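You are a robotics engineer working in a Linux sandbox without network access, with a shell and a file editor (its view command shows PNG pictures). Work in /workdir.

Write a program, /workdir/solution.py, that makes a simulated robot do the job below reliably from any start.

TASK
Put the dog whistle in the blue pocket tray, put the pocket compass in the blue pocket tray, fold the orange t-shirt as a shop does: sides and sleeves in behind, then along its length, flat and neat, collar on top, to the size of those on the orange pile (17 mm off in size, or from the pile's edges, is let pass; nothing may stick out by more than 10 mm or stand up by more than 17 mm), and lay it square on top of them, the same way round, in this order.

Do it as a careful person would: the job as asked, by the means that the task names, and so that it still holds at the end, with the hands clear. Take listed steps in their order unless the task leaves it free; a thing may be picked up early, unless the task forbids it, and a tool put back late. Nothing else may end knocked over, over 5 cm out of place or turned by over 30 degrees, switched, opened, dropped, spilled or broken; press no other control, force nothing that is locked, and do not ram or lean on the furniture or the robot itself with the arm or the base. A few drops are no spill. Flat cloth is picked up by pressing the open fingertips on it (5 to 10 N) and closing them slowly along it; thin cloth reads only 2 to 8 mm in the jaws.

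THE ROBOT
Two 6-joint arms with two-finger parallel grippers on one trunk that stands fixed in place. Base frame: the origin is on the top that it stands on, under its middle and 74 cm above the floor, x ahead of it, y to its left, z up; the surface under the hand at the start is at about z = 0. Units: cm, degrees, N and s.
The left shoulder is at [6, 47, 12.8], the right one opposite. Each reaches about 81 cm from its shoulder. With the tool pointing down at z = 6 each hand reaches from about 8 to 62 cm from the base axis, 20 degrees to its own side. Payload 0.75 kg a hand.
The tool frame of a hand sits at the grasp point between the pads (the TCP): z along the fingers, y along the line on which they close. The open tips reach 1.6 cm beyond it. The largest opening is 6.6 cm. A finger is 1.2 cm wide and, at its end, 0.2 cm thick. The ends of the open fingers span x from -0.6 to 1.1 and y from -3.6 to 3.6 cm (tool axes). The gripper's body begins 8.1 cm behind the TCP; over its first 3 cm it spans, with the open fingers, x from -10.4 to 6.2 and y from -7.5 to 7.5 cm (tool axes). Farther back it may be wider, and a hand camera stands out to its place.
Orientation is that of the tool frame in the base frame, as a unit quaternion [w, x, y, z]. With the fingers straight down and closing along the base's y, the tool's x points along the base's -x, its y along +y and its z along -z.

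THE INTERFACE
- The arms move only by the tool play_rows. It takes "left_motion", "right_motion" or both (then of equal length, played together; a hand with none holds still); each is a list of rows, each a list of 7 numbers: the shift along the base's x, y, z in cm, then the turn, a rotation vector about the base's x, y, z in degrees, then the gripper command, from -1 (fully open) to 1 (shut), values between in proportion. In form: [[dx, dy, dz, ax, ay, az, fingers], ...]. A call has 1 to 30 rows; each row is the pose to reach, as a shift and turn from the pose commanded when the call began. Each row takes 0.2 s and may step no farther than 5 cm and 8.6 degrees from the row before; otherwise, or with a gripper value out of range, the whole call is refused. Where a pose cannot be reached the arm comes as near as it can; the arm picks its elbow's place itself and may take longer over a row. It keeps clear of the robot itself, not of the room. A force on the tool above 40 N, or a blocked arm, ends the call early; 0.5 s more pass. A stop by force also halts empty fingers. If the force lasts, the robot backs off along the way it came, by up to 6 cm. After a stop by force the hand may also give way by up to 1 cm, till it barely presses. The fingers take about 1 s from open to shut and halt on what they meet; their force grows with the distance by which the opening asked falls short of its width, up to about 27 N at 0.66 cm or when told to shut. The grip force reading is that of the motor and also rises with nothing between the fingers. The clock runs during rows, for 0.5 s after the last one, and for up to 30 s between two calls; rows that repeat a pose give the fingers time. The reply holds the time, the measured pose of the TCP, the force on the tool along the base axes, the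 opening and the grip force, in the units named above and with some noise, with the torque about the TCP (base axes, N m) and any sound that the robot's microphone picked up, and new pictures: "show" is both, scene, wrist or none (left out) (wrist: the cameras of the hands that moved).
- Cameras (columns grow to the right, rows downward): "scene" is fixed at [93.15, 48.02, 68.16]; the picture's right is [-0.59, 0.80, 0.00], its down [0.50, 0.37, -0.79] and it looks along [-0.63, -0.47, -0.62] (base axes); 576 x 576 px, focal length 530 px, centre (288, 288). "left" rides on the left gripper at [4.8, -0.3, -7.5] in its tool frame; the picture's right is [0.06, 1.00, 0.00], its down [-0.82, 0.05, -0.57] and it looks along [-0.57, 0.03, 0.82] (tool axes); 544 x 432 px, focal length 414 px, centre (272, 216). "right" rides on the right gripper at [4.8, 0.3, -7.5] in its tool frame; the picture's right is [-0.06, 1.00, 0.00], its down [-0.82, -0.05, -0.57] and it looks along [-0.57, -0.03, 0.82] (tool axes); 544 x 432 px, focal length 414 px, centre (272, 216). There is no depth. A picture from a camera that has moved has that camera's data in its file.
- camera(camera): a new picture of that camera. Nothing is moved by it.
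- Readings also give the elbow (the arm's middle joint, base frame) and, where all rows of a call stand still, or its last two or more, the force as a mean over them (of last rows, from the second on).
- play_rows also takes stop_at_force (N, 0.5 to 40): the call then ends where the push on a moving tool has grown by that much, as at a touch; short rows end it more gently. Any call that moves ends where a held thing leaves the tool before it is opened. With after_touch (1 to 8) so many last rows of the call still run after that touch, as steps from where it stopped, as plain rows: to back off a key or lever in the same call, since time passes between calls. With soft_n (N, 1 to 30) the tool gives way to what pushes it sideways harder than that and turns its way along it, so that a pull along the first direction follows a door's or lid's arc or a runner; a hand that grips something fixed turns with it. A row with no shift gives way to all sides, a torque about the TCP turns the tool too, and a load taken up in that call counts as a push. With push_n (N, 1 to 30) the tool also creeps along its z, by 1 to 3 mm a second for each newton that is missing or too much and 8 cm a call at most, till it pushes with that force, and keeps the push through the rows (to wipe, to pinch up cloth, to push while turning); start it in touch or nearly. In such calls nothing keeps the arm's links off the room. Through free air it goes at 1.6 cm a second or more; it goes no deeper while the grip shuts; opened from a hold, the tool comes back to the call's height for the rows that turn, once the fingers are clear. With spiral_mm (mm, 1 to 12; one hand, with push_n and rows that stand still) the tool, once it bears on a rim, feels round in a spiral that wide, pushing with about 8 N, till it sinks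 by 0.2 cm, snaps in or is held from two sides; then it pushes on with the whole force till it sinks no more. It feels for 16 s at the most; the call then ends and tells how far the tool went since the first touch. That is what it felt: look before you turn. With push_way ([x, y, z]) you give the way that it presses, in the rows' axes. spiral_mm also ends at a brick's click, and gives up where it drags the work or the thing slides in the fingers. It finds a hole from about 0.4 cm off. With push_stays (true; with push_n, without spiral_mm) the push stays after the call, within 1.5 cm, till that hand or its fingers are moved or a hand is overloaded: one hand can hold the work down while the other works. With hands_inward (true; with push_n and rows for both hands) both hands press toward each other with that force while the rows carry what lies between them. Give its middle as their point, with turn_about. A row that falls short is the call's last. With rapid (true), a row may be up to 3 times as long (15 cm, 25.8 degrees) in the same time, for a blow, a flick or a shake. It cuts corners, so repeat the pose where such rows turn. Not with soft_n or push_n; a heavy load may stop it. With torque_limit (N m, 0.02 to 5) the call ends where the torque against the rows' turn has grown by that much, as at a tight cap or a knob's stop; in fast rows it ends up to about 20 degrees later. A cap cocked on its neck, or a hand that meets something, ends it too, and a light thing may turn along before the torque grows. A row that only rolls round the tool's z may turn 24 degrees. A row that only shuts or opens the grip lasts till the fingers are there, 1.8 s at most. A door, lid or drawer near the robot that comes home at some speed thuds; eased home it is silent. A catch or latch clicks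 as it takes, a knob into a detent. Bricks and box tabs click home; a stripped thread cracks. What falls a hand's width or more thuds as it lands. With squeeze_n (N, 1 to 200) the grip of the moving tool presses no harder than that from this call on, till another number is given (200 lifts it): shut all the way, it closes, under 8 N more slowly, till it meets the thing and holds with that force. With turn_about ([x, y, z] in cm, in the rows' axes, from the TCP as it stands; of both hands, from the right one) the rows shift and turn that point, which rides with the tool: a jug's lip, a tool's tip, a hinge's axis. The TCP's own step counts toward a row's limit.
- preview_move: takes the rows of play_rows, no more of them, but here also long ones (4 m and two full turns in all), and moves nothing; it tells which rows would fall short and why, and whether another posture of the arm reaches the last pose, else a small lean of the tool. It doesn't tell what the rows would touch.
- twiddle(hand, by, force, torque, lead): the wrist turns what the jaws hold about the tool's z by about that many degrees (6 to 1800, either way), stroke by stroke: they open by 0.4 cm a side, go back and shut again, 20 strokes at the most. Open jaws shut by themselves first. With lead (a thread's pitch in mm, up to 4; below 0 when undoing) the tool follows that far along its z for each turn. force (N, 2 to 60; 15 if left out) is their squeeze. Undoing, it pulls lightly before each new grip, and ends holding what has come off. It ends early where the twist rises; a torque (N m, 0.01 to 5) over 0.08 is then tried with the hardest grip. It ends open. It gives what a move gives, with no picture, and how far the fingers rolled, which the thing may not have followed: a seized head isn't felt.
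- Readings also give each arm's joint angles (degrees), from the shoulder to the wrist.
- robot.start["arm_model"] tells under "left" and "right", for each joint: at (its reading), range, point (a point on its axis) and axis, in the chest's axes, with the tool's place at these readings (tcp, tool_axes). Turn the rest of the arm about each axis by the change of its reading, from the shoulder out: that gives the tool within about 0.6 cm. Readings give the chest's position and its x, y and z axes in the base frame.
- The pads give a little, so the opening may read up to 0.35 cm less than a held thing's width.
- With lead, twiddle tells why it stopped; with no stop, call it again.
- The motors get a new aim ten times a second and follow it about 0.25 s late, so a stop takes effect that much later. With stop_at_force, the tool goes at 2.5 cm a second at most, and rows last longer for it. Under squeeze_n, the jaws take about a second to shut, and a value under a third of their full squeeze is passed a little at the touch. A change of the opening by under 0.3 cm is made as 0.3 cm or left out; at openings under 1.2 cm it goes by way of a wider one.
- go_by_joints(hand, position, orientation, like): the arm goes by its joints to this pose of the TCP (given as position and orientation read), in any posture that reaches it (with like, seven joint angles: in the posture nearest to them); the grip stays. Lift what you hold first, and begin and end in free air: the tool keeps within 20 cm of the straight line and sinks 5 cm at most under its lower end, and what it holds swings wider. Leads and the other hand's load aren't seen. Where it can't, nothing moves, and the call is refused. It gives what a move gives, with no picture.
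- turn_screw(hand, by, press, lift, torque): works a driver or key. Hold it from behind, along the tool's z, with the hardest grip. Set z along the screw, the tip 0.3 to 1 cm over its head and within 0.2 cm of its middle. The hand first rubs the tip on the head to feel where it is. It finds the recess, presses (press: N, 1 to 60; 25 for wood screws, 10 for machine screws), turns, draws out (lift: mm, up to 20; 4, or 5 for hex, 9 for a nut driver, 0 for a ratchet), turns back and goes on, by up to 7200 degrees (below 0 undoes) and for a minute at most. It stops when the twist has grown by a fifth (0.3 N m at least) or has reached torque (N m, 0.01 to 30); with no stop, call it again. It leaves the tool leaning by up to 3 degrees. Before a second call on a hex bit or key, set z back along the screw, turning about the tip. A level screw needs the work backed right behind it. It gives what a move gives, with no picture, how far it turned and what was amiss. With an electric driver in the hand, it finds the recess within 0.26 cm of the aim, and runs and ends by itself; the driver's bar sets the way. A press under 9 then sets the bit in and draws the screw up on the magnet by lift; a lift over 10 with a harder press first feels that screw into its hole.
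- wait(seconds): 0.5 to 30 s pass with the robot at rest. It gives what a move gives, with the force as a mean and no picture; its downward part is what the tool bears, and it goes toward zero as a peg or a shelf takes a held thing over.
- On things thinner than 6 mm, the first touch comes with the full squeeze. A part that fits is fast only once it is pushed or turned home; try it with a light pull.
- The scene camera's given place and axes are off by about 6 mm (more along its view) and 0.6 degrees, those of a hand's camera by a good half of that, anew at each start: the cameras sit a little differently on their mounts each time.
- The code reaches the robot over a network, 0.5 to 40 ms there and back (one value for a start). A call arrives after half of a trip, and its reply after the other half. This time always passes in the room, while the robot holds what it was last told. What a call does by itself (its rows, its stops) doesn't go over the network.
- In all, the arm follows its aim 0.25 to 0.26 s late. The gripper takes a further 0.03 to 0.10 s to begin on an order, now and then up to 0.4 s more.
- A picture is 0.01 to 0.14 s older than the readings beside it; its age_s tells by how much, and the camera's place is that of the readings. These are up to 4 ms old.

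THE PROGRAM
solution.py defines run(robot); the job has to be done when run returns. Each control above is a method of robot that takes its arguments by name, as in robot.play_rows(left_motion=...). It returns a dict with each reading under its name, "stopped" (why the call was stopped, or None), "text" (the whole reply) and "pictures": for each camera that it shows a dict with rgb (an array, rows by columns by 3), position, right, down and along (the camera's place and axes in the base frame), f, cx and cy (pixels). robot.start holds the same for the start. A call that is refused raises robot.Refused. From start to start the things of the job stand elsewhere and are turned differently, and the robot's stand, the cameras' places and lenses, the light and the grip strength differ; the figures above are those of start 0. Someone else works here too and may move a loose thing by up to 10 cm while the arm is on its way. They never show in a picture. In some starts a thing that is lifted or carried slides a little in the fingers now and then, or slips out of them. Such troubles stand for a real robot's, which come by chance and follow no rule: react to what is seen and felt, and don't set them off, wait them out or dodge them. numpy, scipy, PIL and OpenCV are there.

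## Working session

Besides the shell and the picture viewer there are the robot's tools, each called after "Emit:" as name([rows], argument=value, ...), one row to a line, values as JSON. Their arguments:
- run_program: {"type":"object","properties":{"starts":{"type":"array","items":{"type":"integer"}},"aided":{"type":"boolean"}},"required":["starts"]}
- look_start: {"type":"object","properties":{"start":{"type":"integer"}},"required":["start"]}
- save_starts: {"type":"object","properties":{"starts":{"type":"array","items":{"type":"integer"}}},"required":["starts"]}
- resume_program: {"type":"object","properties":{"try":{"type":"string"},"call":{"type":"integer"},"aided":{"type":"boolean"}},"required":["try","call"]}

Start 0 reads:
clock: 0.0
left_position: [34.25, 24.08, 22.9]
left_orientation: [-0.004, 0.001, 1.0, 0.004]
left_force: [-0.6, 0.0, 0.5]
left_wrist_torque: [-0.02, -0.01, 0.02]
left_grip_width: 6.6
left_grip_force: 0.0
left_joint angles: [39.1, 1.3, 0.0, 88.3, 0.0, 91.0, 38.9]
left_elbow: [11.09, 42.81, 42.71]
right_position: [28.41, -5.91, 27.6]
right_orientation: [-0.003, 0.0, 1.0, -0.006]
right_force: [0.3, -0.2, -1.4]
right_wrist_torque: [0.0, -0.06, 0.01]
right_grip_width: 6.6
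right_grip_force: 0.2
right_joint angles: [61.4, 27.6, 0.0, 40.9, 0.0, 112.3, 61.3]
right_elbow: [15.2, -30.22, 36.6]
chest position: [-0.0, -0.0, 12.8]
chest axes: [[1.0, -0.0002, 0.0], [0.0002, 1.0, 0.0], [0.0, 0.0, 1.0]]
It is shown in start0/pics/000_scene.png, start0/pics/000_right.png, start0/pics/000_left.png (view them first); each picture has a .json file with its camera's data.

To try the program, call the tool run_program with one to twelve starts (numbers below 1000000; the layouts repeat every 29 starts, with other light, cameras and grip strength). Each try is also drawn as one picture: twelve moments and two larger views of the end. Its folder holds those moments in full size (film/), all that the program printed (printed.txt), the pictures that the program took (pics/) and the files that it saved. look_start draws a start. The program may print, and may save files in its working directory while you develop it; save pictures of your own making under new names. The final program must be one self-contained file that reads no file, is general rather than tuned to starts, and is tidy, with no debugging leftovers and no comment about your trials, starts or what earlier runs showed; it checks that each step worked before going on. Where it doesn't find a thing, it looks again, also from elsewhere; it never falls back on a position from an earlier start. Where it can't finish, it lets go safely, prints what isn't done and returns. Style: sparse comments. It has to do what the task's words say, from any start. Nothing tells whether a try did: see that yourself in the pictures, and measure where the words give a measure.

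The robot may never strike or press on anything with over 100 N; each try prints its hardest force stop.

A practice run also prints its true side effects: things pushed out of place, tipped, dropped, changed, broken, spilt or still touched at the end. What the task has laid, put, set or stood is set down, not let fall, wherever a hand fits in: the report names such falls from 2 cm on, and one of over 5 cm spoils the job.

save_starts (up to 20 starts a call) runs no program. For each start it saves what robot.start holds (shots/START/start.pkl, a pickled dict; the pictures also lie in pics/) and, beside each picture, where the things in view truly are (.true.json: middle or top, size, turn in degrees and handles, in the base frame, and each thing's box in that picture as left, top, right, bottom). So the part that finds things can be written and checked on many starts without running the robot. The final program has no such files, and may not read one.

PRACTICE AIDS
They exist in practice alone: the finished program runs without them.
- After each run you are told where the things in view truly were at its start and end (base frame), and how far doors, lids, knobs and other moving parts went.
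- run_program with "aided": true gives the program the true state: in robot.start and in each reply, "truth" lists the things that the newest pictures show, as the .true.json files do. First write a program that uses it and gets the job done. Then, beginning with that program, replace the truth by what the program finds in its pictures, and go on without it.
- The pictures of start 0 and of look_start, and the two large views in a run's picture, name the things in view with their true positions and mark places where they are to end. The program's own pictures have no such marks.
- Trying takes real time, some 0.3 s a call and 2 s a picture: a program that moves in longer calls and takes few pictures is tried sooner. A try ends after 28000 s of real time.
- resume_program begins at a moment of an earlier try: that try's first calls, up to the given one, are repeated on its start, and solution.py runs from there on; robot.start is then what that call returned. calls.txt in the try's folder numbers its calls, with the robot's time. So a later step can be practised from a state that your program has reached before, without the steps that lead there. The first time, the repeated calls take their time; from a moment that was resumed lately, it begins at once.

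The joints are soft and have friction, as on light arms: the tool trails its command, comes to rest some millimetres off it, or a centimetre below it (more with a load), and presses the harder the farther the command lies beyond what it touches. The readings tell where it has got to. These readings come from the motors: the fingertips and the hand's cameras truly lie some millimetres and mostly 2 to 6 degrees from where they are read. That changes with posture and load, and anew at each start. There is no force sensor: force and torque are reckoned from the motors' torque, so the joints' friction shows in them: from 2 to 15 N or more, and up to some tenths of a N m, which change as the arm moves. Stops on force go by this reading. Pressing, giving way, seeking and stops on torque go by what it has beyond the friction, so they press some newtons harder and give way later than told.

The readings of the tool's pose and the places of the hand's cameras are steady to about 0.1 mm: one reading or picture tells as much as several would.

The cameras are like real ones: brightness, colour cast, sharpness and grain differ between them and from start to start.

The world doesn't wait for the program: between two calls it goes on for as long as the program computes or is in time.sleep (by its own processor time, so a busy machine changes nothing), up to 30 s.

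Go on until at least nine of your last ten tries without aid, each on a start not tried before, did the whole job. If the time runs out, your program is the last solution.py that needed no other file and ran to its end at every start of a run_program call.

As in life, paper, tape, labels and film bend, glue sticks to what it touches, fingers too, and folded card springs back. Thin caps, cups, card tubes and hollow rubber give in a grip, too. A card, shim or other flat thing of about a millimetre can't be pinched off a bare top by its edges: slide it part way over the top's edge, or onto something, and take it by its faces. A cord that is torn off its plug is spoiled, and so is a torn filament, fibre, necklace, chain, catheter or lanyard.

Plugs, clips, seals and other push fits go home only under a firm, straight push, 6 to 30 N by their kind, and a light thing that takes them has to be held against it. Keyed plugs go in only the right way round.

```bash
cd /workdir; ls -laR . | head -50; cat start0/pics/*.json; nproc; free -g; python3 -c "import numpy, scipy, cv2, PIL; print(numpy.__version__, scipy.__version__, cv2.__version__, PIL.__version__)"; python3 --version
```

```text
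.:
total 16
drwxr-xr-x  4 agent agent 4096 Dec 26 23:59 .
drwxr-xr-x 22 root  root  4096 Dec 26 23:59 ..
drwxr-xr-x  2 agent agent 4096 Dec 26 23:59 pics
drwxr-xr-x  3 agent agent 4096 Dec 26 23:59 start0

./pics:
total 8
drwxr-xr-x 2 agent agent 4096 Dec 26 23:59 .
drwxr-xr-x 4 agent agent 4096 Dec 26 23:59 ..

./start0:
total 12
drwxr-xr-x 3 agent agent 4096 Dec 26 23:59 .
drwxr-xr-x 4 agent agent 4096 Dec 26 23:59 ..
drwxr-xr-x 2 agent agent 4096 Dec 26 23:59 pics

./start0/pics:
total 1004
drwxr-xr-x 2 agent agent   4096 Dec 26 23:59 .
drwxr-xr-x 3 agent agent   4096 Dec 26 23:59 ..
-rw-r--r-- 1 agent agent    194 Jan  1  1970 000_left.json
-rw-r--r-- 1 agent agent 258956 Jan  1  1970 000_left.png
-rw-r--r-- 1 agent agent    195 Jan  1  1970 000_right.json
-rw-r--r-- 1 agent agent 272535 Jan  1  1970 000_right.png
-rw-r--r-- 1 agent agent    194 Jan  1  1970 000_scene.json
-rw-r--r-- 1 agent agent 467906 Jan  1  1970 000_scene.png
{"position": [29.5, 23.73, 30.54], "right": [-0.0596, 0.9982, 0.0079], "down": [0.8216, 0.0446, 0.5682], "along": [0.5668, 0.0404, -0.8228], "f": 413.7, "cx": 272.0, "cy": 216.0, "age_s": 0.103}{"position": [23.52, -5.5, 35.11], "right": [0.0582, 0.9982, -0.0129], "down": [0.8204, -0.0405, 0.5705], "along": [0.569, -0.0438, -0.8212], "f": 413.7, "cx": 272.0, "cy": 216.0, "age_s": 0.087}{"position": [93.15, 48.02, 68.16], "right": [-0.5943, 0.8043, 0.0], "down": [0.4966, 0.3669, -0.7866], "along": [-0.6326, -0.4674, -0.6175], "f": 529.5, "cx": 288.0, "cy": 288.0, "age_s": 0.11}2
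               total        used        free      shared  buff/cache   available
Mem:               3           0           3           0           0           3
Swap:              0           0           0
2.3.5 1.16.1 4.12.0 12.3.0
Python 3.13.15
```

View /workdir/start0/pics/000_scene.png

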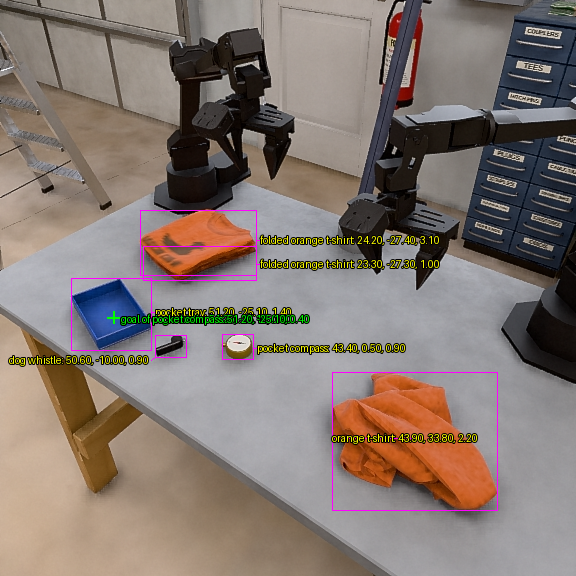

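View /workdir/start0/pics/000_left.png

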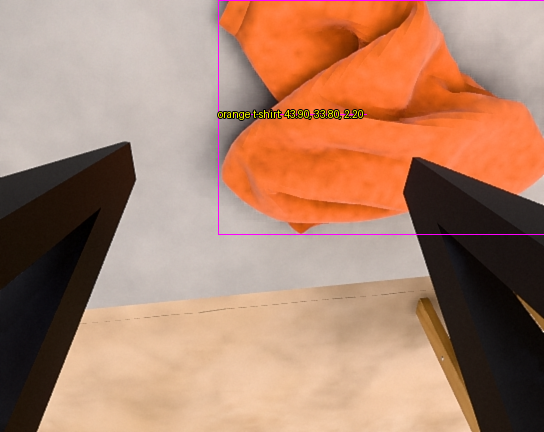

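View /workdir/start0/pics/000_right.png

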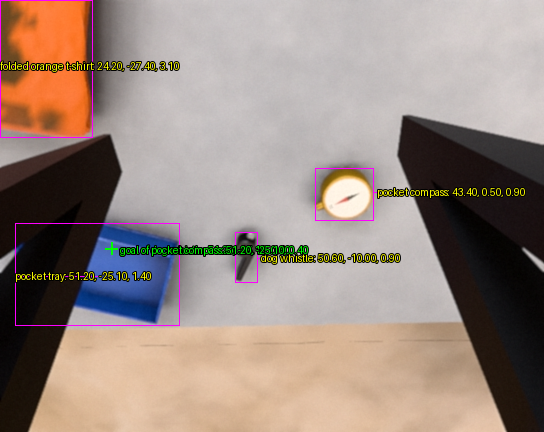

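Emit:
save_starts(starts=[0,1,2,3,4,5,6,7,8,9,10,11,12,13,14,15,16,17,18,19])

```text
shots/0: start.pkl, pics/000_scene.true.json, pics/000_right.true.json, pics/000_left.true.json
shots/1: start.pkl, pics/000_scene.true.json, pics/000_right.true.json, pics/000_left.true.json
shots/2: start.pkl, pics/000_scene.true.json, pics/000_right.true.json, pics/000_left.true.json
shots/3: start.pkl, pics/000_scene.true.json, pics/000_right.true.json, pics/000_left.true.json
shots/4: start.pkl, pics/000_scene.true.json, pics/000_right.true.json, pics/000_left.true.json
shots/5: start.pkl, pics/000_scene.true.json, pics/000_right.true.json, pics/000_left.true.json
shots/6: start.pkl, pics/000_scene.true.json, pics/000_right.true.json, pics/000_left.true.json
shots/7: start.pkl, pics/000_scene.true.json, pics/000_right.true.json, pics/000_left.true.json
shots/8: start.pkl, pics/000_scene.true.json, pics/000_right.true.json, pics/000_left.true.json
shots/9: start.pkl, pics/000_scene.true.json, pics/000_right.true.json, pics/000_left.true.json
shots/10: start.pkl, pics/000_scene.true.json, pics/000_right.true.json, pics/000_left.true.json
shots/11: start.pkl, pics/000_scene.true.json, pics/000_right.true.json, pics/000_left.true.json
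shots/12: start.pkl, pics/000_scene.true.json, pics/000_right.true.json, pics/000_left.true.json
shots/13: start.pkl, pics/000_scene.true.json, pics/000_right.true.json, pics/000_left.true.json
shots/14: start.pkl, pics/000_scene.true.json, pics/000_right.true.json, pics/000_left.true.json
shots/15: start.pkl, pics/000_scene.true.json, pics/000_right.true.json, pics/000_left.true.json
shots/16: start.pkl, pics/000_scene.true.json, pics/000_right.true.json, pics/000_left.true.json
shots/17: start.pkl, pics/000_scene.true.json, pics/000_right.true.json, pics/000_left.true.json
shots/18: start.pkl, pics/000_scene.true.json, pics/000_right.true.json, pics/000_left.true.json
shots/19: start.pkl, pics/000_scene.true.json, pics/000_right.true.json, pics/000_left.true.json
```

Emit:
save_starts(starts=[20,21,22,23,24,25,26,27,28])

```text
shots/20: start.pkl, pics/000_scene.true.json, pics/000_right.true.json, pics/000_left.true.json
shots/21: start.pkl, pics/000_scene.true.json, pics/000_right.true.json, pics/000_left.true.json
shots/22: start.pkl, pics/000_scene.true.json, pics/000_right.true.json, pics/000_left.true.json
shots/23: start.pkl, pics/000_scene.true.json, pics/000_right.true.json, pics/000_left.true.json
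shots/24: start.pkl, pics/000_scene.true.json, pics/000_right.true.json, pics/000_left.true.json
shots/25: start.pkl, pics/000_scene.true.json, pics/000_right.true.json, pics/000_left.true.json
shots/26: start.pkl, pics/000_scene.true.json, pics/000_right.true.json, pics/000_left.true.json
shots/27: start.pkl, pics/000_scene.true.json, pics/000_right.true.json, pics/000_left.true.json
shots/28: start.pkl, pics/000_scene.true.json, pics/000_right.true.json, pics/000_left.true.json
```

```bash
cd /workdir; ls -R shots/0; cat shots/0/pics/000_scene.true.json; echo; python3 -c "
import pickle
d=pickle.load(open('shots/0/start.pkl','rb'))
for k,v in d.items():
    if k=='pictures':
        for c,p in v.items(): print(c,{a:(b if a!='rgb' else b.shape) for a,b in p.items()})
    else: print(k,':',v)
"
mkdir -p tools view
cat > tools/sheet.py <<'E'
import sys
from PIL import Image, ImageDraw
def sheet(files,out,cols=3,size=None,labels=None):
    ims=[Image.open(f).convert('RGB') if isinstance(f,str) else Image.fromarray(f) for f in files]
    if size: ims=[i.resize((size,int(size*i.height/i.width)),Image.LANCZOS) for i in ims]
    w=max(i.width for i in ims);h=max(i.height for i in ims)
    rows=(len(ims)+cols-1)//cols
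    S=Image.new('RGB',(w*cols,h*rows))
    for k,i in enumerate(ims):
        S.paste(i,((k%cols)*w,(k//cols)*h))
        lab=labels[k] if labels else (files[k][-28:] if isinstance(files[k],str) else str(k))
        d=ImageDraw.Draw(S); d.rectangle([(k%cols)*w,(k//cols)*h,(k%cols)*w+6*len(lab)+4,(k//cols)*h+12],fill=(0,0,0)); d.text(((k%cols)*w+2,(k//cols)*h),lab,fill=(255,255,0))
    S.save(out)
if __name__=='__main__':
    sheet(sys.argv[4:],sys.argv[1],int(sys.argv[2]),int(sys.argv[3]) or None)
E
python3 tools/sheet.py view/a.png 4 480 $(for i in $(seq 0 11); do echo shots/$i/pics/000_scene.png; done)
python3 tools/sheet.py view/b.png 4 480 $(for i in $(seq 12 23); do echo shots/$i/pics/000_scene.png; done)
python3 tools/sheet.py view/c.png 3 480 $(for i in $(seq 24 28); do echo shots/$i/pics/000_scene.png; done)
```

```text
shots/0:
pics
start.pkl

shots/0/pics:
000_left.json
000_left.png
000_left.true.json
000_right.json
000_right.png
000_right.true.json
000_scene.json
000_scene.png
000_scene.true.json
{"time_s": 0.0, "things": [{"name": "dog whistle", "centre": [50.6, -10.0, 0.9], "size": [5.2, 2.0, 1.8], "yaw": -24.0, "tilt": 0, "foot_top_z": [0.0, 1.8], "box": [155, 335, 186, 357]}, {"name": "blue pocket tray", "top": [51.2, -25.1, 0.4], "size": [14.4, 9.4], "yaw": 71.0}, {"name": "pocket compass", "centre": [43.4, 0.5, 0.9], "size": [4.6, 4.6, 1.8], "yaw": -152.0, "tilt": 0, "foot_top_z": [0.0, 1.8], "box": [222, 334, 253, 359]}, {"name": "orange t-shirt", "centre": [43.9, 33.8, 2.2], "corners": [[53.3, 28.8, 0.6], [45.9, 47.4, 3.3], [32.4, 27.3, 0.7], [46.2, 21.9, 2.4]], "top_z": 6.3, "own_corners": [[48.2, 31.9, 0.1], [44.6, 35.2, 2.2], [52.4, 27.4, 0.3], [46.9, 41.3, 0.1]], "lies_open": 0.24, "neck": [34.1, 25.8, 0.4], "box": [332, 372, 497, 510]}, {"name":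 "folded orange t-shirt", "centre": [24.2, -27.4, 3.1], "size": [18.9, 22.9, 2.1], "yaw": 77.0, "tilt": 0, "foot_top_z": [2.1, 4.2], "box": [140, 210, 256, 275]}, {"name": "folded orange t-shirt", "centre": [23.3, -27.3, 1.0], "size": [18.9, 22.9, 2.1], "yaw": 75.0, "tilt": 0, "foot_top_z": [-0.2, 2.2], "box": [143, 246, 256, 280]}, {"name": "pocket tray", "centre": [51.2, -25.1, 1.4], "size": [15.0, 10.0, 2.8], "yaw": 71.0, "tilt": 0, "foot_top_z": [0.0, 2.8], "box": [71, 278, 151, 350]}]}
stopped : None
text : clock: 0.0
left_position: [34.25, 24.08, 22.9]
left_orientation: [-0.004, 0.001, 1.0, 0.004]
left_force: [-0.6, 0.0, 0.5]
left_wrist_torque: [-0.02, -0.01, 0.02]
left_grip_width: 6.6
left_grip_force: 0.0
left_joint angles: [39.1, 1.3, 0.0, 88.3, 0.0, 91.0, 38.9]
left_elbow: [11.09, 42.81, 42.71]
right_position: [28.41, -5.91, 27.6]
right_orientation: [-0.003, 0.0, 1.0, -0.006]
right_force: [0.3, -0.2, -1.4]
right_wrist_torque: [0.0, -0.06, 0.01]
right_grip_width: 6.6
right_grip_force: 0.2
right_joint angles: [61.4, 27.6, 0.0, 40.9, 0.0, 112.3, 61.3]
right_elbow: [15.2, -30.22, 36.6]
chest position: [-0.0, -0.0, 12.8]
chest axes: [[1.0, -0.0002, 0.0], [0.0002, 1.0, 0.0], [0.0, 0.0, 1.0]]
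clock : 0.0
left_position : [34.25, 24.08, 22.9]
left_orientation : [-0.004, 0.001, 1.0, 0.004]
left_force : [-0.6, 0.0, 0.5]
left_wrist_torque : [-0.02, -0.01, 0.02]
left_grip_width : 6.6
left_grip_force : 0.0
left_joint angles : [39.1, 1.3, 0.0, 88.3, 0.0, 91.0, 38.9]
left_elbow : [11.09, 42.81, 42.71]
right_position : [28.41, -5.91, 27.6]
right_orientation : [-0.003, 0.0, 1.0, -0.006]
right_force : [0.3, -0.2, -1.4]
right_wrist_torque : [0.0, -0.06, 0.01]
right_grip_width : 6.6
right_grip_force : 0.2
right_joint angles : [61.4, 27.6, 0.0, 40.9, 0.0, 112.3, 61.3]
right_elbow : [15.2, -30.22, 36.6]
chest position : [-0.0, -0.0, 12.8]
chest axes : [[1.0, -0.0002, 0.0], [0.0002, 1.0, 0.0], [0.0, 0.0, 1.0]]
scene {'position': array([93.15, 48.02, 68.16]), 'right': array([-0.5943,  0.8043,  0.    ]), 'down': array([ 0.4966,  0.3669, -0.7866]), 'along': array([-0.6326, -0.4674, -0.6175]), 'f': 529.5, 'cx': 288.0, 'cy': 288.0, 'age_s': 0.11, 'rgb': (576, 576, 3)}
right {'position': array([23.52, -5.5 , 35.11]), 'right': array([ 0.0582,  0.9982, -0.0129]), 'down': array([ 0.8204, -0.0405,  0.5705]), 'along': array([ 0.569 , -0.0438, -0.8212]), 'f': 413.7, 'cx': 272.0, 'cy': 216.0, 'age_s': 0.087, 'rgb': (432, 544, 3)}
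left {'position': array([29.5 , 23.73, 30.54]), 'right': array([-0.0596,  0.9982,  0.0079]), 'down': array([0.8216, 0.0446, 0.5682]), 'along': array([ 0.5668,  0.0404, -0.8228]), 'f': 413.7, 'cx': 272.0, 'cy': 216.0, 'age_s': 0.103, 'rgb': (432, 544, 3)}
arm_model : {'left': {'at': [39.06, 1.26, 0.0, 88.35, 0.0, 91.02, 38.94], 'range': [[-175.0, 175.0], [-104.0, 70.0], [0.0, 0.0], [2.0, 178.0], [-175.0, 175.0], [-105.0, 126.0], [-175.0, 175.0]], 'point': [[6.0, 47.0, -4.8], [6.0, 47.0, 0.0], [6.0, 47.0, 0.0], [11.13, 42.83, 29.87], [26.66, 30.23, 30.0], [34.43, 23.93, 30.07], [34.34, 24.0, 19.6]], 'axis': [[0.0, 0.0, -1.0], [0.6302, 0.7764, 0.0], [0.0, 0.0, 0.0], [0.6302, 0.7764, 0.0], [-0.7764, 0.6302, -0.0069], [0.6302, 0.7764, 0.0], [0.0084, -0.0069, 0.9999]], 'slides': [False, False, False, False, False, False, False], 'tcp': [34.27, 24.06, 10.1], 'tool_axes': [[-1.0, 0.0014, 0.0077], [0.0014, 1.0, 0.0068], [-0.0076, 0.0069, -0.9999]]}, 'right': {'at': [61.43, 27.62, 0.0, 40.93, -0.04, 112.28, 61.35], 'range': [[-175.0, 175.0], [-104.0, 70.0], [0.0, 0.0], [2.0, 178.0], [-175.0, 175.0], [-105.0, 126.0], [-175.0, 175.0]], 'point': [[6.0, -47.0, -4.8], [6.0, -47.0, 0.0], [6.0, -47.0, 0.0], [15.18, -30.15, 23.82], [24.08, -13.81, 31.14], [28.53, -5.63, 34.8], [28.46, -5.77, 24.32]], 'axis': [[0.0, 0.0, 1.0], [-0.8782, 0.4783, 0.0], [0.0, 0.0, 0.0], [-0.8782, 0.4783, 0.0], [0.4452, 0.8174, 0.3657], [-0.8781, 0.4785, -0.0007], [-0.0063, -0.0129, -0.9999]], 'slides': [False, False, False, False, False, False, False], 'tcp': [28.41, -5.89, 14.82], 'tool_axes': [[-1.0, -0.0003, 0.0055], [-0.0004, 0.9999, -0.0129], [-0.0055, -0.0129, -0.9999]]}}
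```

View /workdir/view/a.png

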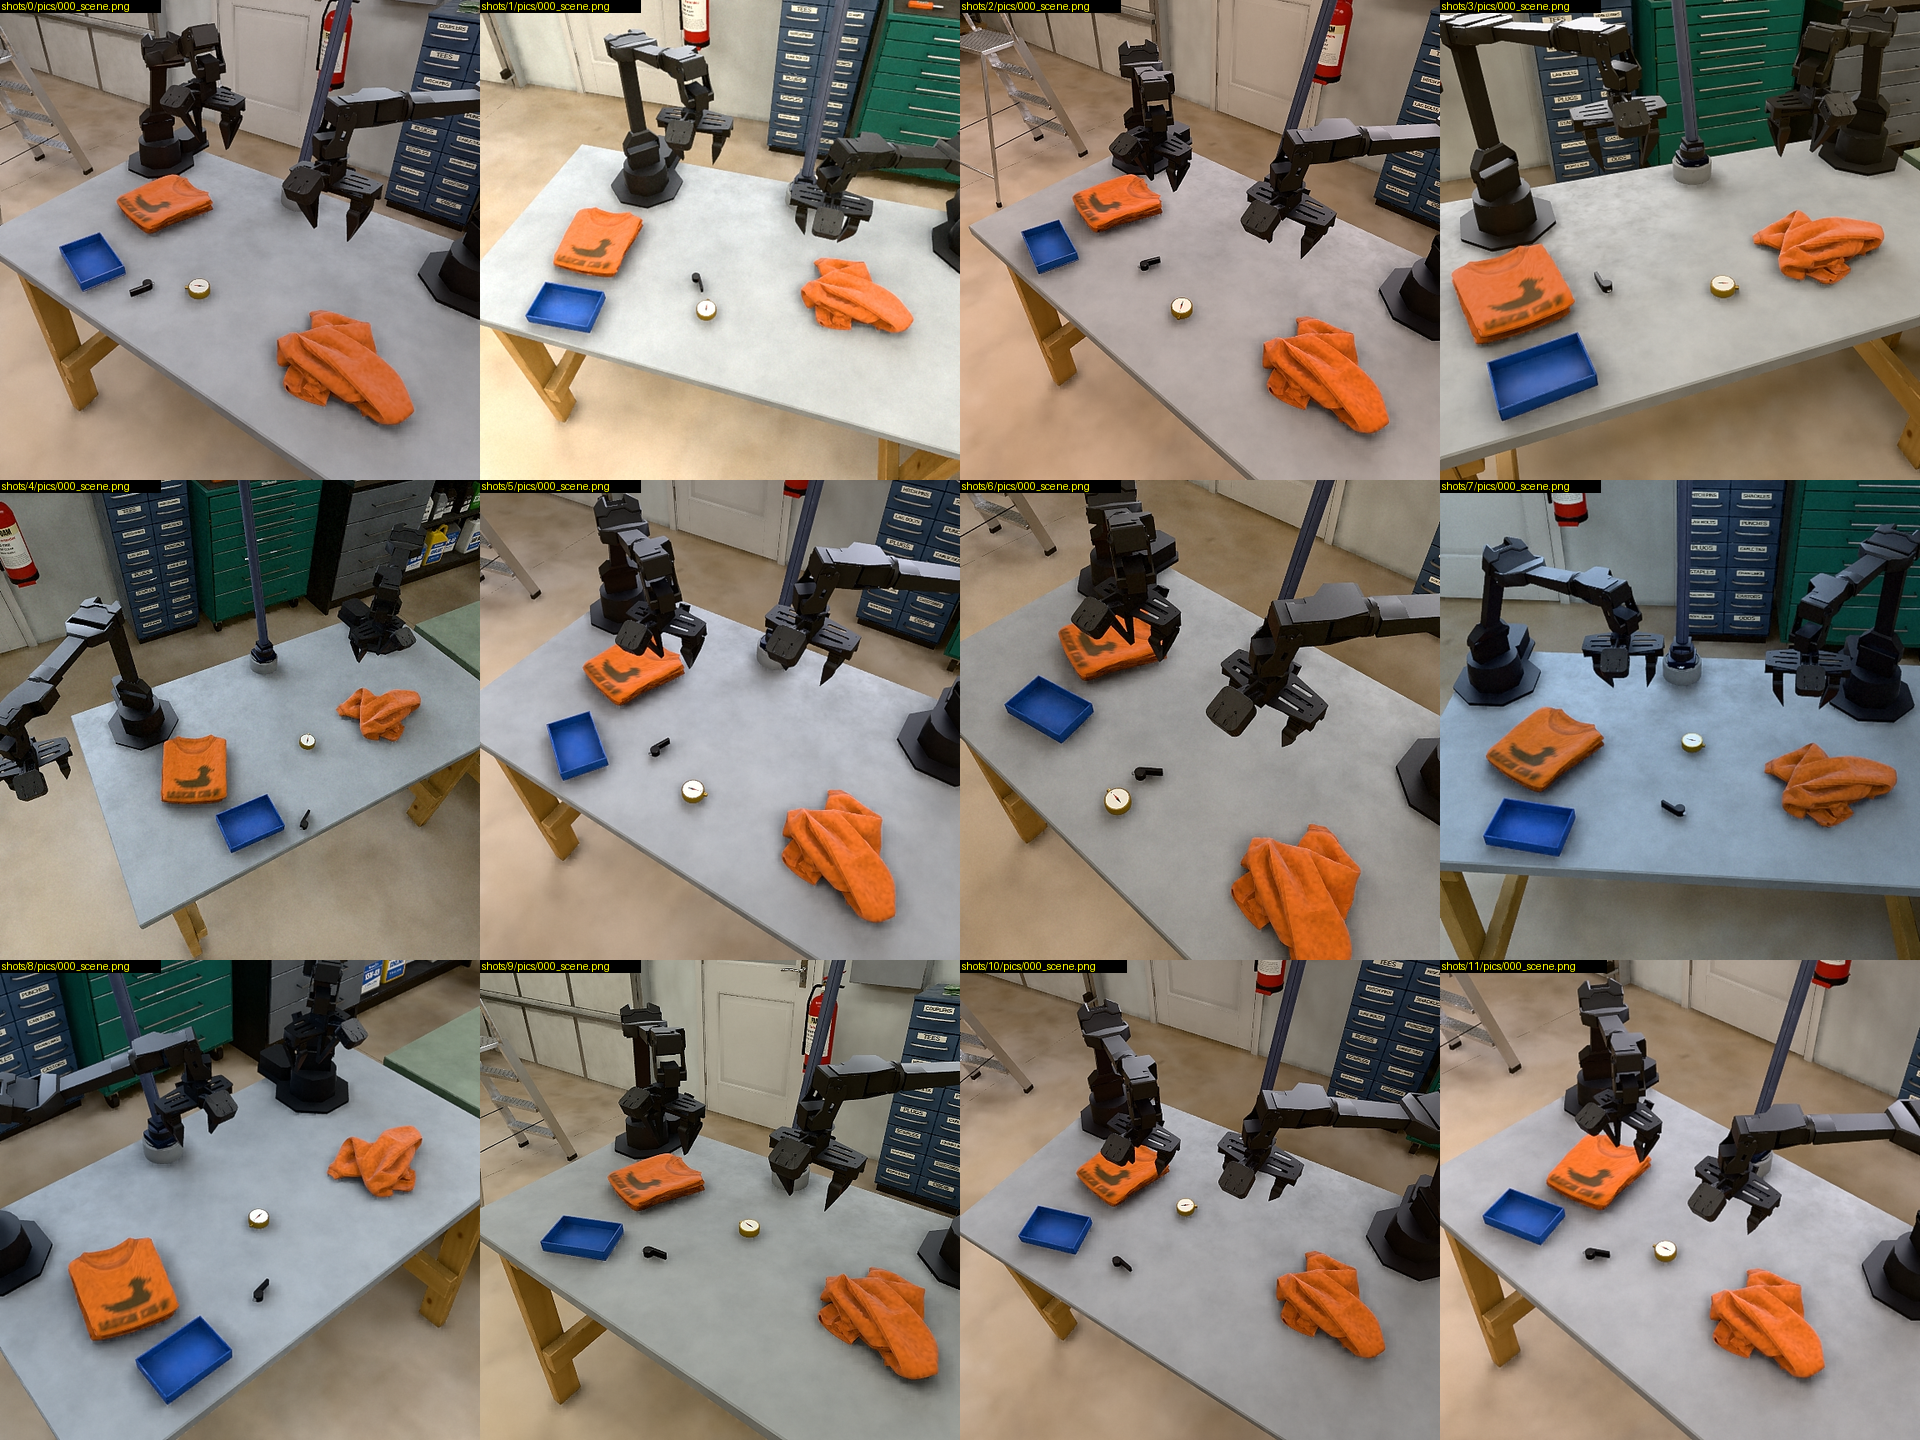

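View /workdir/view/b.png

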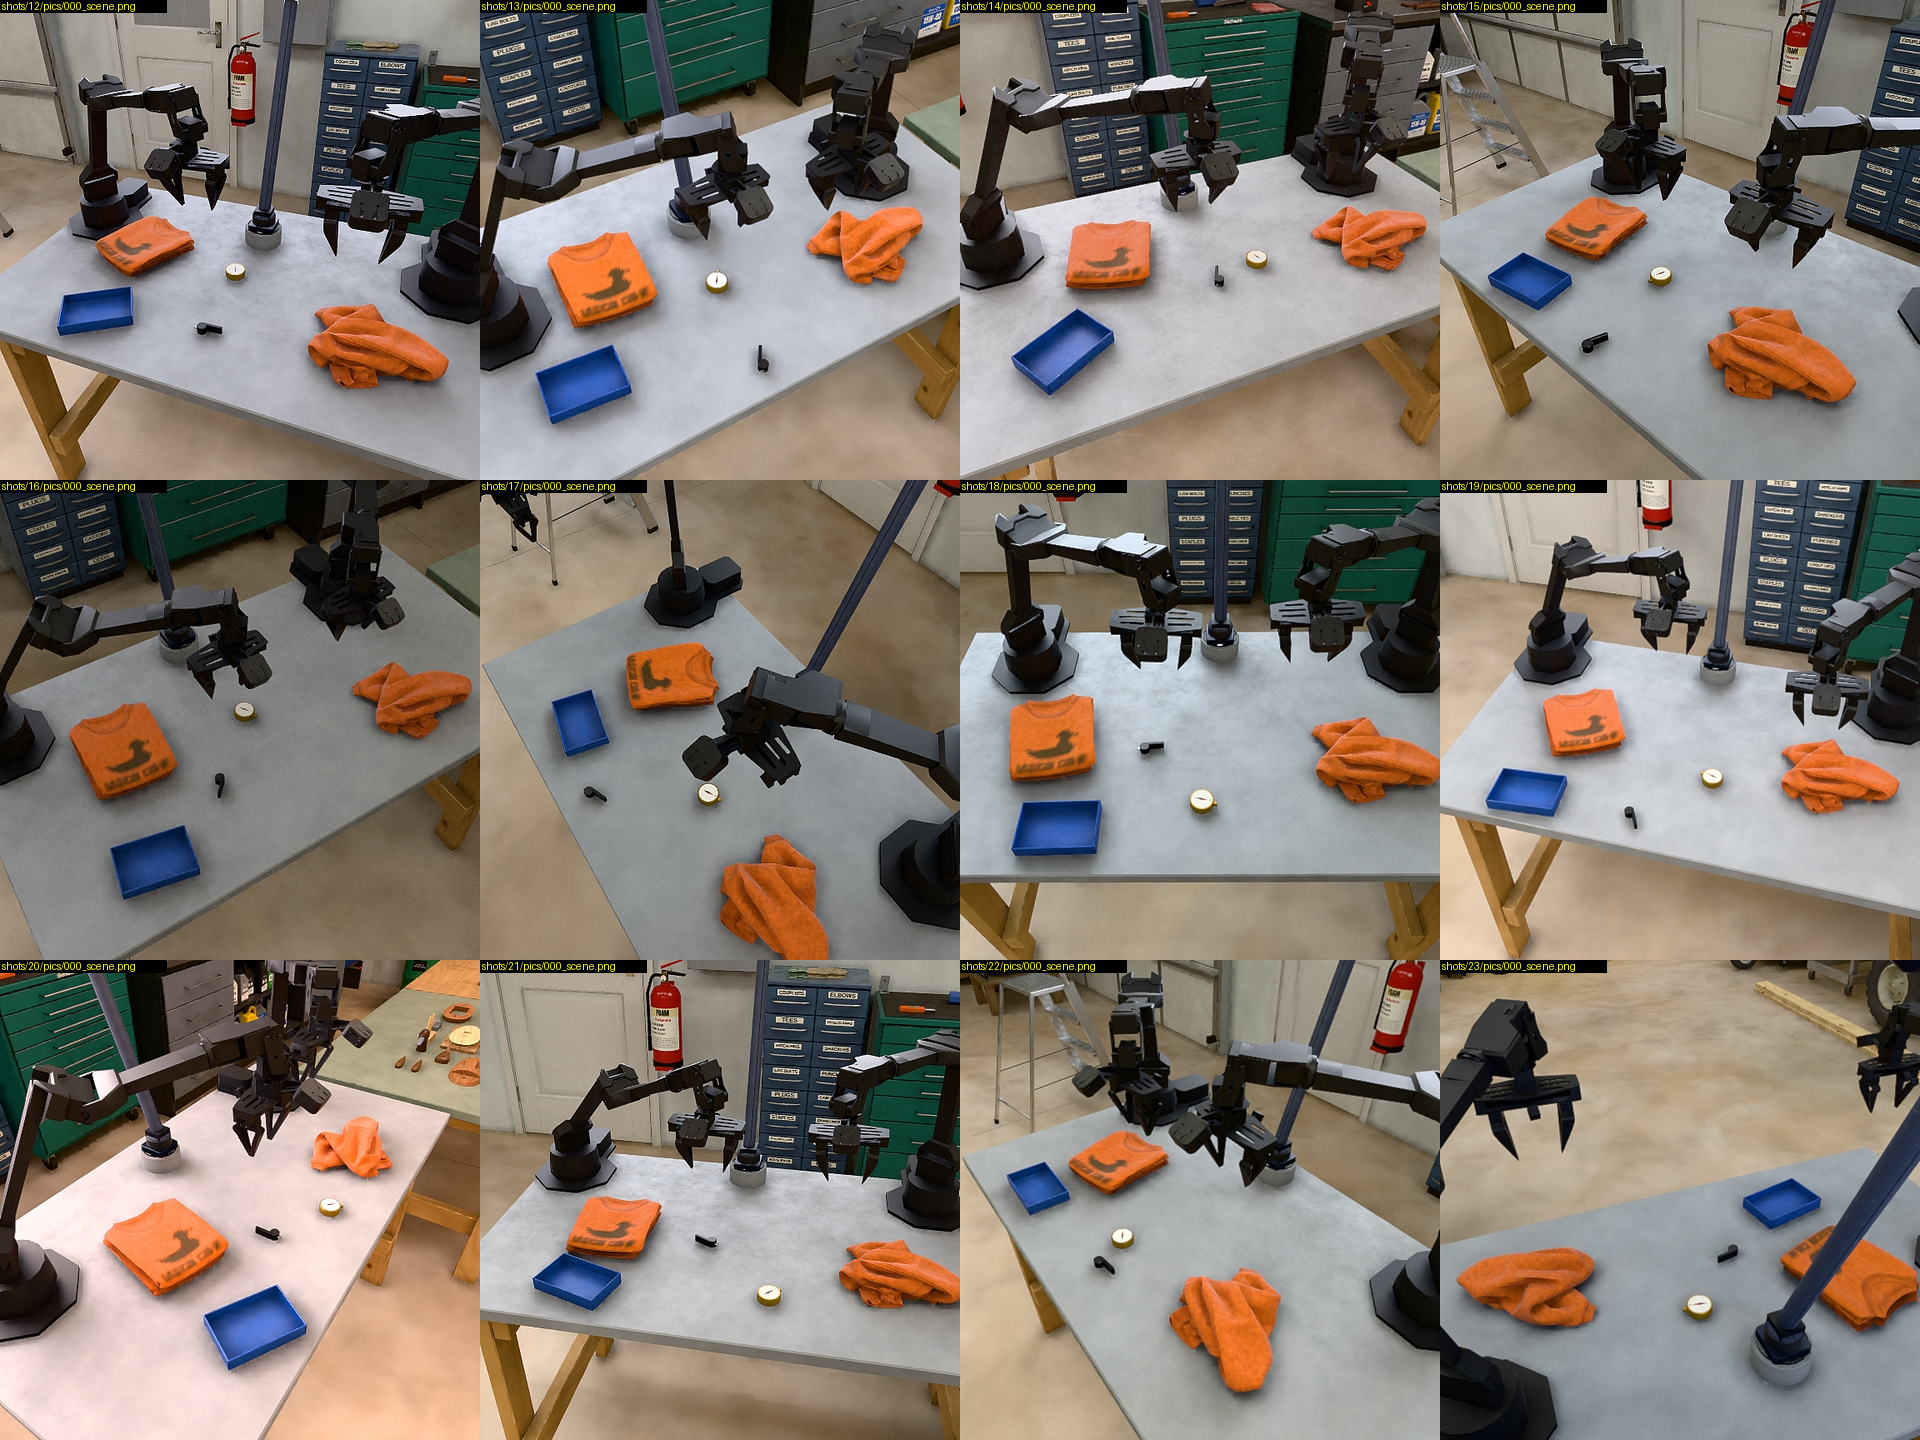

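```bash
cd /workdir; python3 -c "
import json,pickle,numpy as np
for s in range(29):
    t=json.load(open(f'shots/{s}/pics/000_scene.true.json'))['things']
    d=pickle.load(open(f'shots/{s}/start.pkl','rb'))
    o=[]
    for th in t:
        n=th['name']
        if n=='orange t-shirt':
            oc=np.array(th['own_corners']);c=np.array(th['centre'])
            v=oc[3]-oc[2]
            o.append(f\"shirt {th['centre']} a={np.degrees(np.arctan2(v[1],v[0])):.0f} L={np.linalg.norm(v):.1f} open={th['lies_open']} top={th['top_z']}\")
        elif n in('dog whistle','pocket compass','pocket tray','folded orange t-shirt'):
            o.append(f\"{n.split()[-1][:4]} {th['centre'][:2]} {th['yaw']:.0f}\")
    print(s,' | '.join(sorted(o)))
for s in range(29):
    d=pickle.load(open(f'shots/{s}/start.pkl','rb'))
    p=d['pictures']['scene']
    print(s,p['position'],p['f'],d['left_position'],d['right_position'],d['left_orientation'],d['right_orientation'],d['arm_model']['left']['point'][0],d['chest position'])
"
```

```text
0 comp [43.4, 0.5] -152 | shirt [43.9, 33.8, 2.2] a=112 L=14.9 open=0.24 top=6.3 | t-sh [23.3, -27.3] 75 | t-sh [24.2, -27.4] 77 | tray [51.2, -25.1] 71 | whis [50.6, -10.0] -24
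1 comp [45.4, -15.8] 99 | shirt [32.9, 16.7, 2.2] a=107 L=15.0 open=0.24 top=6.3 | t-sh [31.6, -50.0] 93 | t-sh [32.8, -49.3] 95 | whis [38.3, -20.2] 29
2 comp [44.7, 7.1] -60 | shirt [38.9, 38.3, 2.2] a=112 L=15.0 open=0.24 top=6.3 | t-sh [28.3, -32.3] 72 | t-sh [29.3, -32.2] 74 | tray [52.4, -31.8] 72 | whis [39.6, -8.1] 152
3 comp [43.5, -10.2] -25 | shirt [39.5, 13.8, 2.2] a=121 L=15.0 open=0.24 top=6.3 | t-sh [30.6, -49.3] 98 | t-sh [31.7, -48.0] 101 | tray [53.2, -45.6] 96 | whis [34.3, -31.4] -172
4 comp [36.9, -5.8] 46 | shirt [38.7, 21.7, 2.2] a=124 L=15.0 open=0.24 top=6.3 | t-sh [29.6, -40.1] 63 | t-sh [30.5, -39.7] 66 | whis [58.1, -20.3] 118
5 comp [47.0, 5.7] 15 | shirt [43.4, 36.5, 2.2] a=92 L=15.0 open=0.24 top=6.3 | t-sh [23.9, -27.7] 72 | t-sh [24.8, -27.7] 75 | tray [51.0, -23.0] 57 | whis [41.4, -6.8] 159
6 comp [51.3, 3.5] 173 | shirt [44.0, 38.2, 2.2] a=88 L=15.0 open=0.24 top=6.3 | t-sh [23.0, -28.4] 68 | t-sh [23.9, -28.1] 70 | tray [46.1, -23.2] 100 | whis [43.5, 3.5] 128
7 comp [27.1, 3.9] -15 | shirt [38.7, 33.3, 2.2] a=135 L=15.0 open=0.24 top=6.3 | t-sh [30.7, -28.5] 57 | t-sh [31.5, -28.2] 60 | tray [53.6, -26.5] 82 | whis [46.4, 1.2] -124
8 comp [34.0, 2.6] -170 | shirt [39.7, 38.6, 2.2] a=133 L=15.0 open=0.24 top=6.3 | t-sh [29.9, -31.4] 72 | t-sh [30.8, -31.4] 74 | tray [52.2, -31.5] 90 | whis [49.7, -9.9] 101
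9 comp [24.8, 3.0] 167 | shirt [33.4, 36.7, 2.2] a=87 L=15.0 open=0.24 top=6.3 | t-sh [22.1, -27.4] 70 | t-sh [23.0, -27.2] 72 | tray [49.6, -25.1] 113 | whis [44.2, -8.6] 98
10 comp [25.9, -6.6] 35 | shirt [33.2, 35.2, 2.2] a=103 L=15.1 open=0.23 top=6.3 | t-sh [23.0, -28.2] 76 | t-sh [24.0, -28.4] 79 | tray [49.0, -30.8] 106 | whis [48.5, -10.3] 80
11 comp [35.6, 3.6] -170 | shirt [36.6, 30.8, 2.2] a=113 L=15.0 open=0.24 top=6.3 | t-sh [26.7, -26.1] 100 | t-sh [27.7, -24.9] 102 | tray [49.3, -26.6] 106 | whis [46.1, -6.5] 118
12 comp [17.1, -1.9] 113 | shirt [31.7, 31.6, 2.2] a=121 L=14.9 open=0.24 top=6.3 | t-sh [14.3, -28.3] 63 | t-sh [15.2, -27.9] 66 | tray [40.6, -25.3] 122 | whis [37.4, -0.2] 93
13 comp [19.1, -3.7] 53 | shirt [26.8, 31.5, 2.2] a=131 L=15.0 open=0.24 top=6.3 | t-sh [5.3, -23.9] 83 | t-sh [6.3, -24.0] 85 | tray [28.1, -37.1] 85 | whis [39.9, -5.5] 146
14 comp [30.6, 7.0] 103 | shirt [34.6, 36.1, 2.2] a=124 L=15.0 open=0.24 top=6.3 | t-sh [15.5, -22.7] 71 | t-sh [16.5, -22.5] 73 | tray [40.1, -37.0] 120 | whis [32.5, -3.0] 153
15 comp [33.8, -6.7] -107 | shirt [37.4, 24.2, 2.2] a=131 L=15.0 open=0.24 top=6.3 | t-sh [29.6, -32.4] 100 | t-sh [30.6, -31.2] 102 | tray [53.5, -27.2] 98 | whis [55.8, -3.0] 157
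16 comp [26.5, 2.8] -57 | shirt [44.4, 37.9, 2.2] a=110 L=15.0 open=0.24 top=6.3 | t-sh [21.0, -25.5] 83 | t-sh [22.0, -25.6] 86 | tray [49.5, -31.9] 78 | whis [40.7, -12.6] -43
17 comp [33.6, 7.9] 27 | shirt [36.1, 34.5, 2.2] a=121 L=14.9 open=0.24 top=6.3 | whis [54.2, -5.8] 111
18 comp [47.1, -4.8] -13 | shirt [37.9, 30.6, 2.2] a=113 L=15.0 open=0.24 top=6.3 | t-sh [29.7, -38.4] 99 | t-sh [30.7, -37.2] 102 | tray [53.0, -31.9] 92 | whis [33.5, -15.6] 95
19 comp [39.9, 7.2] 159 | shirt [33.5, 33.7, 2.2] a=124 L=15.0 open=0.24 top=6.3 | t-sh [28.9, -28.5] 118 | t-sh [29.5, -28.0] 120 | whis [55.5, -7.2] 27
20 comp [44.6, 6.4] -46 | shirt [40.5, 31.8, 2.2] a=135 L=15.0 open=0.24 top=6.3 | t-sh [20.0, -23.0] 74 | t-sh [21.0, -23.0] 76 | tray [46.7, -29.7] 60 | whis [36.7, -8.1] -179
21 comp [48.3, 11.0] 47 | shirt [38.0, 36.8, 2.2] a=108 L=15.1 open=0.24 top=6.3 | t-sh [30.0, -27.6] 91 | t-sh [31.1, -27.0] 93 | tray [51.6, -28.5] 73 | whis [31.5, -5.3] -116
22 comp [43.5, -2.5] 146 | shirt [39.4, 28.1, 2.2] a=100 L=15.0 open=0.24 top=6.3 | t-sh [29.0, -28.1] 100 | t-sh [30.1, -26.9] 103 | tray [51.2, -29.9] 88 | whis [50.6, 2.1] 96
23 comp [14.8, 8.3] -13 | shirt [31.4, 35.8, 2.2] a=105 L=15.0 open=0.24 top=6.3 | t-sh [10.3, -22.4] 105 | t-sh [11.2, -21.4] 108 | tray [36.6, -21.3] 102 | whis [26.1, -2.5] 99
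24 comp [27.7, -20.2] 90 | shirt [39.6, 18.3, 2.2] a=99 L=15.0 open=0.24 top=6.3 | t-sh [30.5, -52.4] 84 | t-sh [31.5, -52.4] 87 | tray [52.6, -47.9] 76 | whis [48.0, -32.0] 93
25 comp [34.8, 9.4] 146 | shirt [34.7, 35.2, 2.2] a=96 L=15.0 open=0.24 top=6.3 | t-sh [28.8, -27.4] 100 | t-sh [29.8, -26.2] 103 | tray [52.1, -32.1] 89 | whis [46.9, -4.9] 84
26 comp [41.0, 1.8] 126 | shirt [38.0, 42.4, 2.2] a=113 L=15.1 open=0.24 top=6.3 | t-sh [27.7, -23.7] 85 | t-sh [28.7, -23.6] 87 | tray [51.5, -28.7] 99 | whis [54.9, -11.5] 106
27 comp [41.1, 5.0] 60 | shirt [34.2, 22.5, 2.2] a=93 L=15.0 open=0.24 top=6.3 | t-sh [21.6, -27.9] 109 | t-sh [22.5, -27.1] 112 | tray [47.3, -33.3] 95 | whis [48.3, 1.4] -119
28 comp [48.8, -7.7] 159 | shirt [33.4, 15.6, 2.2] a=109 L=15.1 open=0.24 top=6.3 | t-sh [30.2, -45.1] 86 | t-sh [31.2, -45.0] 88 | tray [52.1, -44.9] 84 | whis [35.0, -24.8] 19
0 [93.15 48.02 68.16] 529.5 [34.25, 24.08, 22.9] [28.41, -5.91, 27.6] [-0.004, 0.001, 1.0, 0.004] [-0.003, 0.0, 1.0, -0.006] [6.0, 47.0, -4.8] [-0.0, -0.0, 12.8]
1 [98.37  1.8  85.65] 515.4 [34.92, 6.07, 22.67] [27.33, -22.57, 30.33] [-0.003, 0.0, 1.0, 0.006] [-0.003, 0.0, 1.0, -0.002] [6.0, 47.0, -4.8] [-0.01, 0.0, 12.8]
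2 [88.43 52.28 74.93] 529.7 [34.48, 23.76, 22.91] [34.57, -7.82, 22.75] [-0.003, 0.0, 1.0, 0.004] [-0.004, 0.0, 1.0, -0.004] [6.0, 47.0, -4.8] [0.01, -0.02, 12.79]
3 [110.48 -42.51  67.71] 621.6 [34.53, 7.93, 22.71] [33.24, -25.48, 25.43] [-0.004, 0.0, 1.0, 0.005] [-0.004, 0.0, 1.0, -0.003] [6.0, 47.0, -4.8] [-0.0, 0.0, 12.81]
4 [ 91.7  -56.87  96.16] 475.4 [31.83, 15.57, 22.83] [31.46, -73.0, 21.54] [-0.004, 0.001, 1.0, 0.004] [-0.013, 0.0, 1.0, 0.012] [6.0, 47.0, -4.8] [-0.0, 0.01, 12.79]
5 [87.39 37.39 82.99] 551.9 [30.05, 18.84, 27.96] [34.91, -6.03, 22.66] [-0.002, 0.0, 1.0, 0.004] [-0.003, 0.0, 1.0, -0.006] [6.0, 47.0, -4.8] [-0.0, 0.01, 12.81]
6 [76.86 46.06 82.1 ] 615.5 [35.48, 22.16, 22.86] [35.23, -4.18, 22.61] [-0.004, 0.001, 1.0, 0.004] [-0.003, 0.0, 1.0, -0.006] [6.0, 47.0, -4.8] [-0.01, 0.0, 12.81]
7 [130.94   7.5   97.95] 750.6 [37.75, 24.95, 22.8] [34.47, -8.32, 22.7] [-0.005, 0.001, 1.0, 0.004] [-0.003, -0.001, 1.0, -0.006] [6.0, 47.0, -4.8] [-0.02, 0.0, 12.8]
8 [105.51 -62.24 104.7 ] 747.1 [28.81, 20.64, 31.56] [27.68, -8.72, 27.51] [-0.003, 0.001, 1.0, 0.004] [-0.003, -0.001, 1.0, -0.005] [6.0, 47.0, -4.8] [-0.01, -0.02, 12.8]
9 [94.63 47.23 65.61] 539.6 [35.91, 21.57, 22.84] [33.75, -10.72, 22.65] [-0.003, 0.001, 1.0, 0.004] [-0.004, 0.0, 1.0, -0.005] [6.0, 47.0, -4.8] [-0.0, 0.02, 12.8]
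10 [81.74 32.82 87.72] 505.1 [32.41, 14.44, 26.69] [33.75, -10.44, 22.69] [-0.004, 0.001, 1.0, 0.004] [-0.004, -0.001, 1.0, -0.004] [6.0, 47.0, -4.8] [0.01, 0.0, 12.79]
11 [100.61  62.77 103.17] 750.7 [36.48, 20.53, 22.83] [34.52, -8.01, 22.66] [-0.004, 0.001, 1.0, 0.004] [-0.004, 0.0, 1.0, -0.005] [6.0, 47.0, -4.8] [0.01, -0.01, 12.78]
12 [95.28 26.62 66.34] 507.8 [36.04, 26.55, 26.34] [28.22, -6.83, 24.93] [-0.004, 0.001, 1.0, 0.003] [-0.003, 0.0, 1.0, -0.006] [6.0, 47.0, -4.8] [-0.01, 0.01, 12.81]
13 [ 96.56 -48.31 105.95] 791.3 [32.51, 14.28, 28.01] [27.95, -7.77, 27.01] [-0.004, 0.001, 1.0, 0.004] [-0.003, 0.0, 1.0, -0.006] [6.0, 47.0, -4.8] [-0.01, -0.0, 12.8]
14 [100.73 -36.04  67.38] 564.1 [35.59, 22.03, 22.82] [34.42, -8.4, 22.73] [-0.003, 0.001, 1.0, 0.005] [-0.004, 0.0, 1.0, -0.005] [6.0, 47.0, -4.8] [-0.02, 0.01, 12.81]
15 [87.95 46.05 65.37] 541.3 [36.53, 20.35, 22.78] [34.16, -9.39, 22.72] [-0.005, 0.001, 1.0, 0.003] [-0.003, 0.0, 1.0, -0.005] [6.0, 47.0, -4.8] [0.0, 0.01, 12.81]
16 [106.85 -47.62 111.85] 764.8 [34.93, 23.02, 22.79] [34.81, -6.54, 22.66] [-0.004, 0.001, 1.0, 0.004] [-0.004, -0.001, 1.0, -0.005] [6.0, 47.0, -4.8] [-0.0, -0.0, 12.79]
17 [55.84 42.89 94.63] 555.9 [30.75, 17.56, 28.99] [37.38, -65.63, 25.05] [-0.003, 0.0, 1.0, 0.004] [-0.016, 0.0, 1.0, 0.009] [6.0, 47.0, -4.8] [0.02, 0.0, 12.79]
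18 [97.92 -5.07 82.7 ] 575.7 [32.53, 14.02, 26.69] [33.29, -12.11, 25.4] [-0.003, 0.0, 1.0, 0.004] [-0.003, 0.0, 1.0, -0.005] [6.0, 47.0, -4.8] [0.0, 0.0, 12.8]
19 [131.64  23.68  98.95] 708.6 [39.49, 28.28, 22.81] [28.5, -5.46, 26.97] [-0.005, 0.0, 1.0, 0.003] [-0.003, -0.001, 1.0, -0.006] [6.0, 47.0, -4.8] [-0.0, -0.02, 12.82]
20 [ 68.41 -69.52  67.5 ] 536.6 [31.57, 16.11, 25.23] [34.47, -7.95, 22.67] [-0.002, 0.001, 1.0, 0.004] [-0.005, 0.0, 1.0, -0.006] [6.0, 47.0, -4.8] [-0.0, -0.0, 12.8]
21 [142.79  17.38  81.27] 717.0 [34.62, 23.56, 22.91] [35.27, -3.73, 22.61] [-0.002, 0.0, 1.0, 0.003] [-0.003, -0.001, 1.0, -0.005] [6.0, 47.0, -4.8] [-0.02, -0.02, 12.82]
22 [73.5  61.96 70.34] 548.4 [31.07, 17.09, 24.87] [34.13, -9.43, 22.7] [-0.004, 0.001, 1.0, 0.004] [-0.004, 0.0, 1.0, -0.005] [6.0, 47.0, -4.8] [-0.02, -0.03, 12.81]
23 [-44.93  33.85  73.81] 622.9 [28.82, 30.38, 32.33] [39.6, -46.99, 20.44] [-0.004, 0.001, 1.0, 0.004] [-0.005, -0.002, 1.0, -0.001] [6.0, 47.0, -4.8] [0.0, 0.02, 12.8]
24 [137.57  26.7   83.78] 663.5 [28.96, 2.43, 24.76] [33.24, -25.39, 27.77] [-0.003, 0.001, 1.0, 0.007] [-0.004, 0.0, 1.0, -0.003] [6.0, 47.0, -4.8] [0.0, -0.01, 12.82]
25 [93.62 49.13 65.98] 522.5 [33.34, 25.31, 26.77] [34.02, -9.96, 22.66] [-0.005, 0.0, 1.0, 0.004] [-0.004, -0.001, 1.0, -0.005] [6.0, 47.0, -4.8] [-0.01, 0.01, 12.81]
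26 [102.44  54.35 115.07] 749.1 [31.94, 15.4, 22.79] [34.21, -9.08, 22.68] [-0.004, 0.001, 1.0, 0.005] [-0.003, -0.001, 1.0, -0.005] [6.0, 47.0, -4.8] [0.01, -0.01, 12.81]
27 [109.28   5.25  61.46] 506.3 [30.97, 17.26, 25.72] [33.44, -11.69, 22.72] [-0.003, 0.0, 1.0, 0.003] [-0.004, 0.0, 1.0, -0.005] [6.0, 47.0, -4.8] [-0.0, 0.0, 12.8]
28 [103.23   9.68  77.9 ] 494.7 [33.73, 10.9, 22.72] [31.32, -16.55, 22.81] [-0.003, 0.0, 1.0, 0.005] [-0.004, -0.001, 1.0, -0.003] [6.0, 47.0, -4.8] [0.0, 0.01, 12.79]
```

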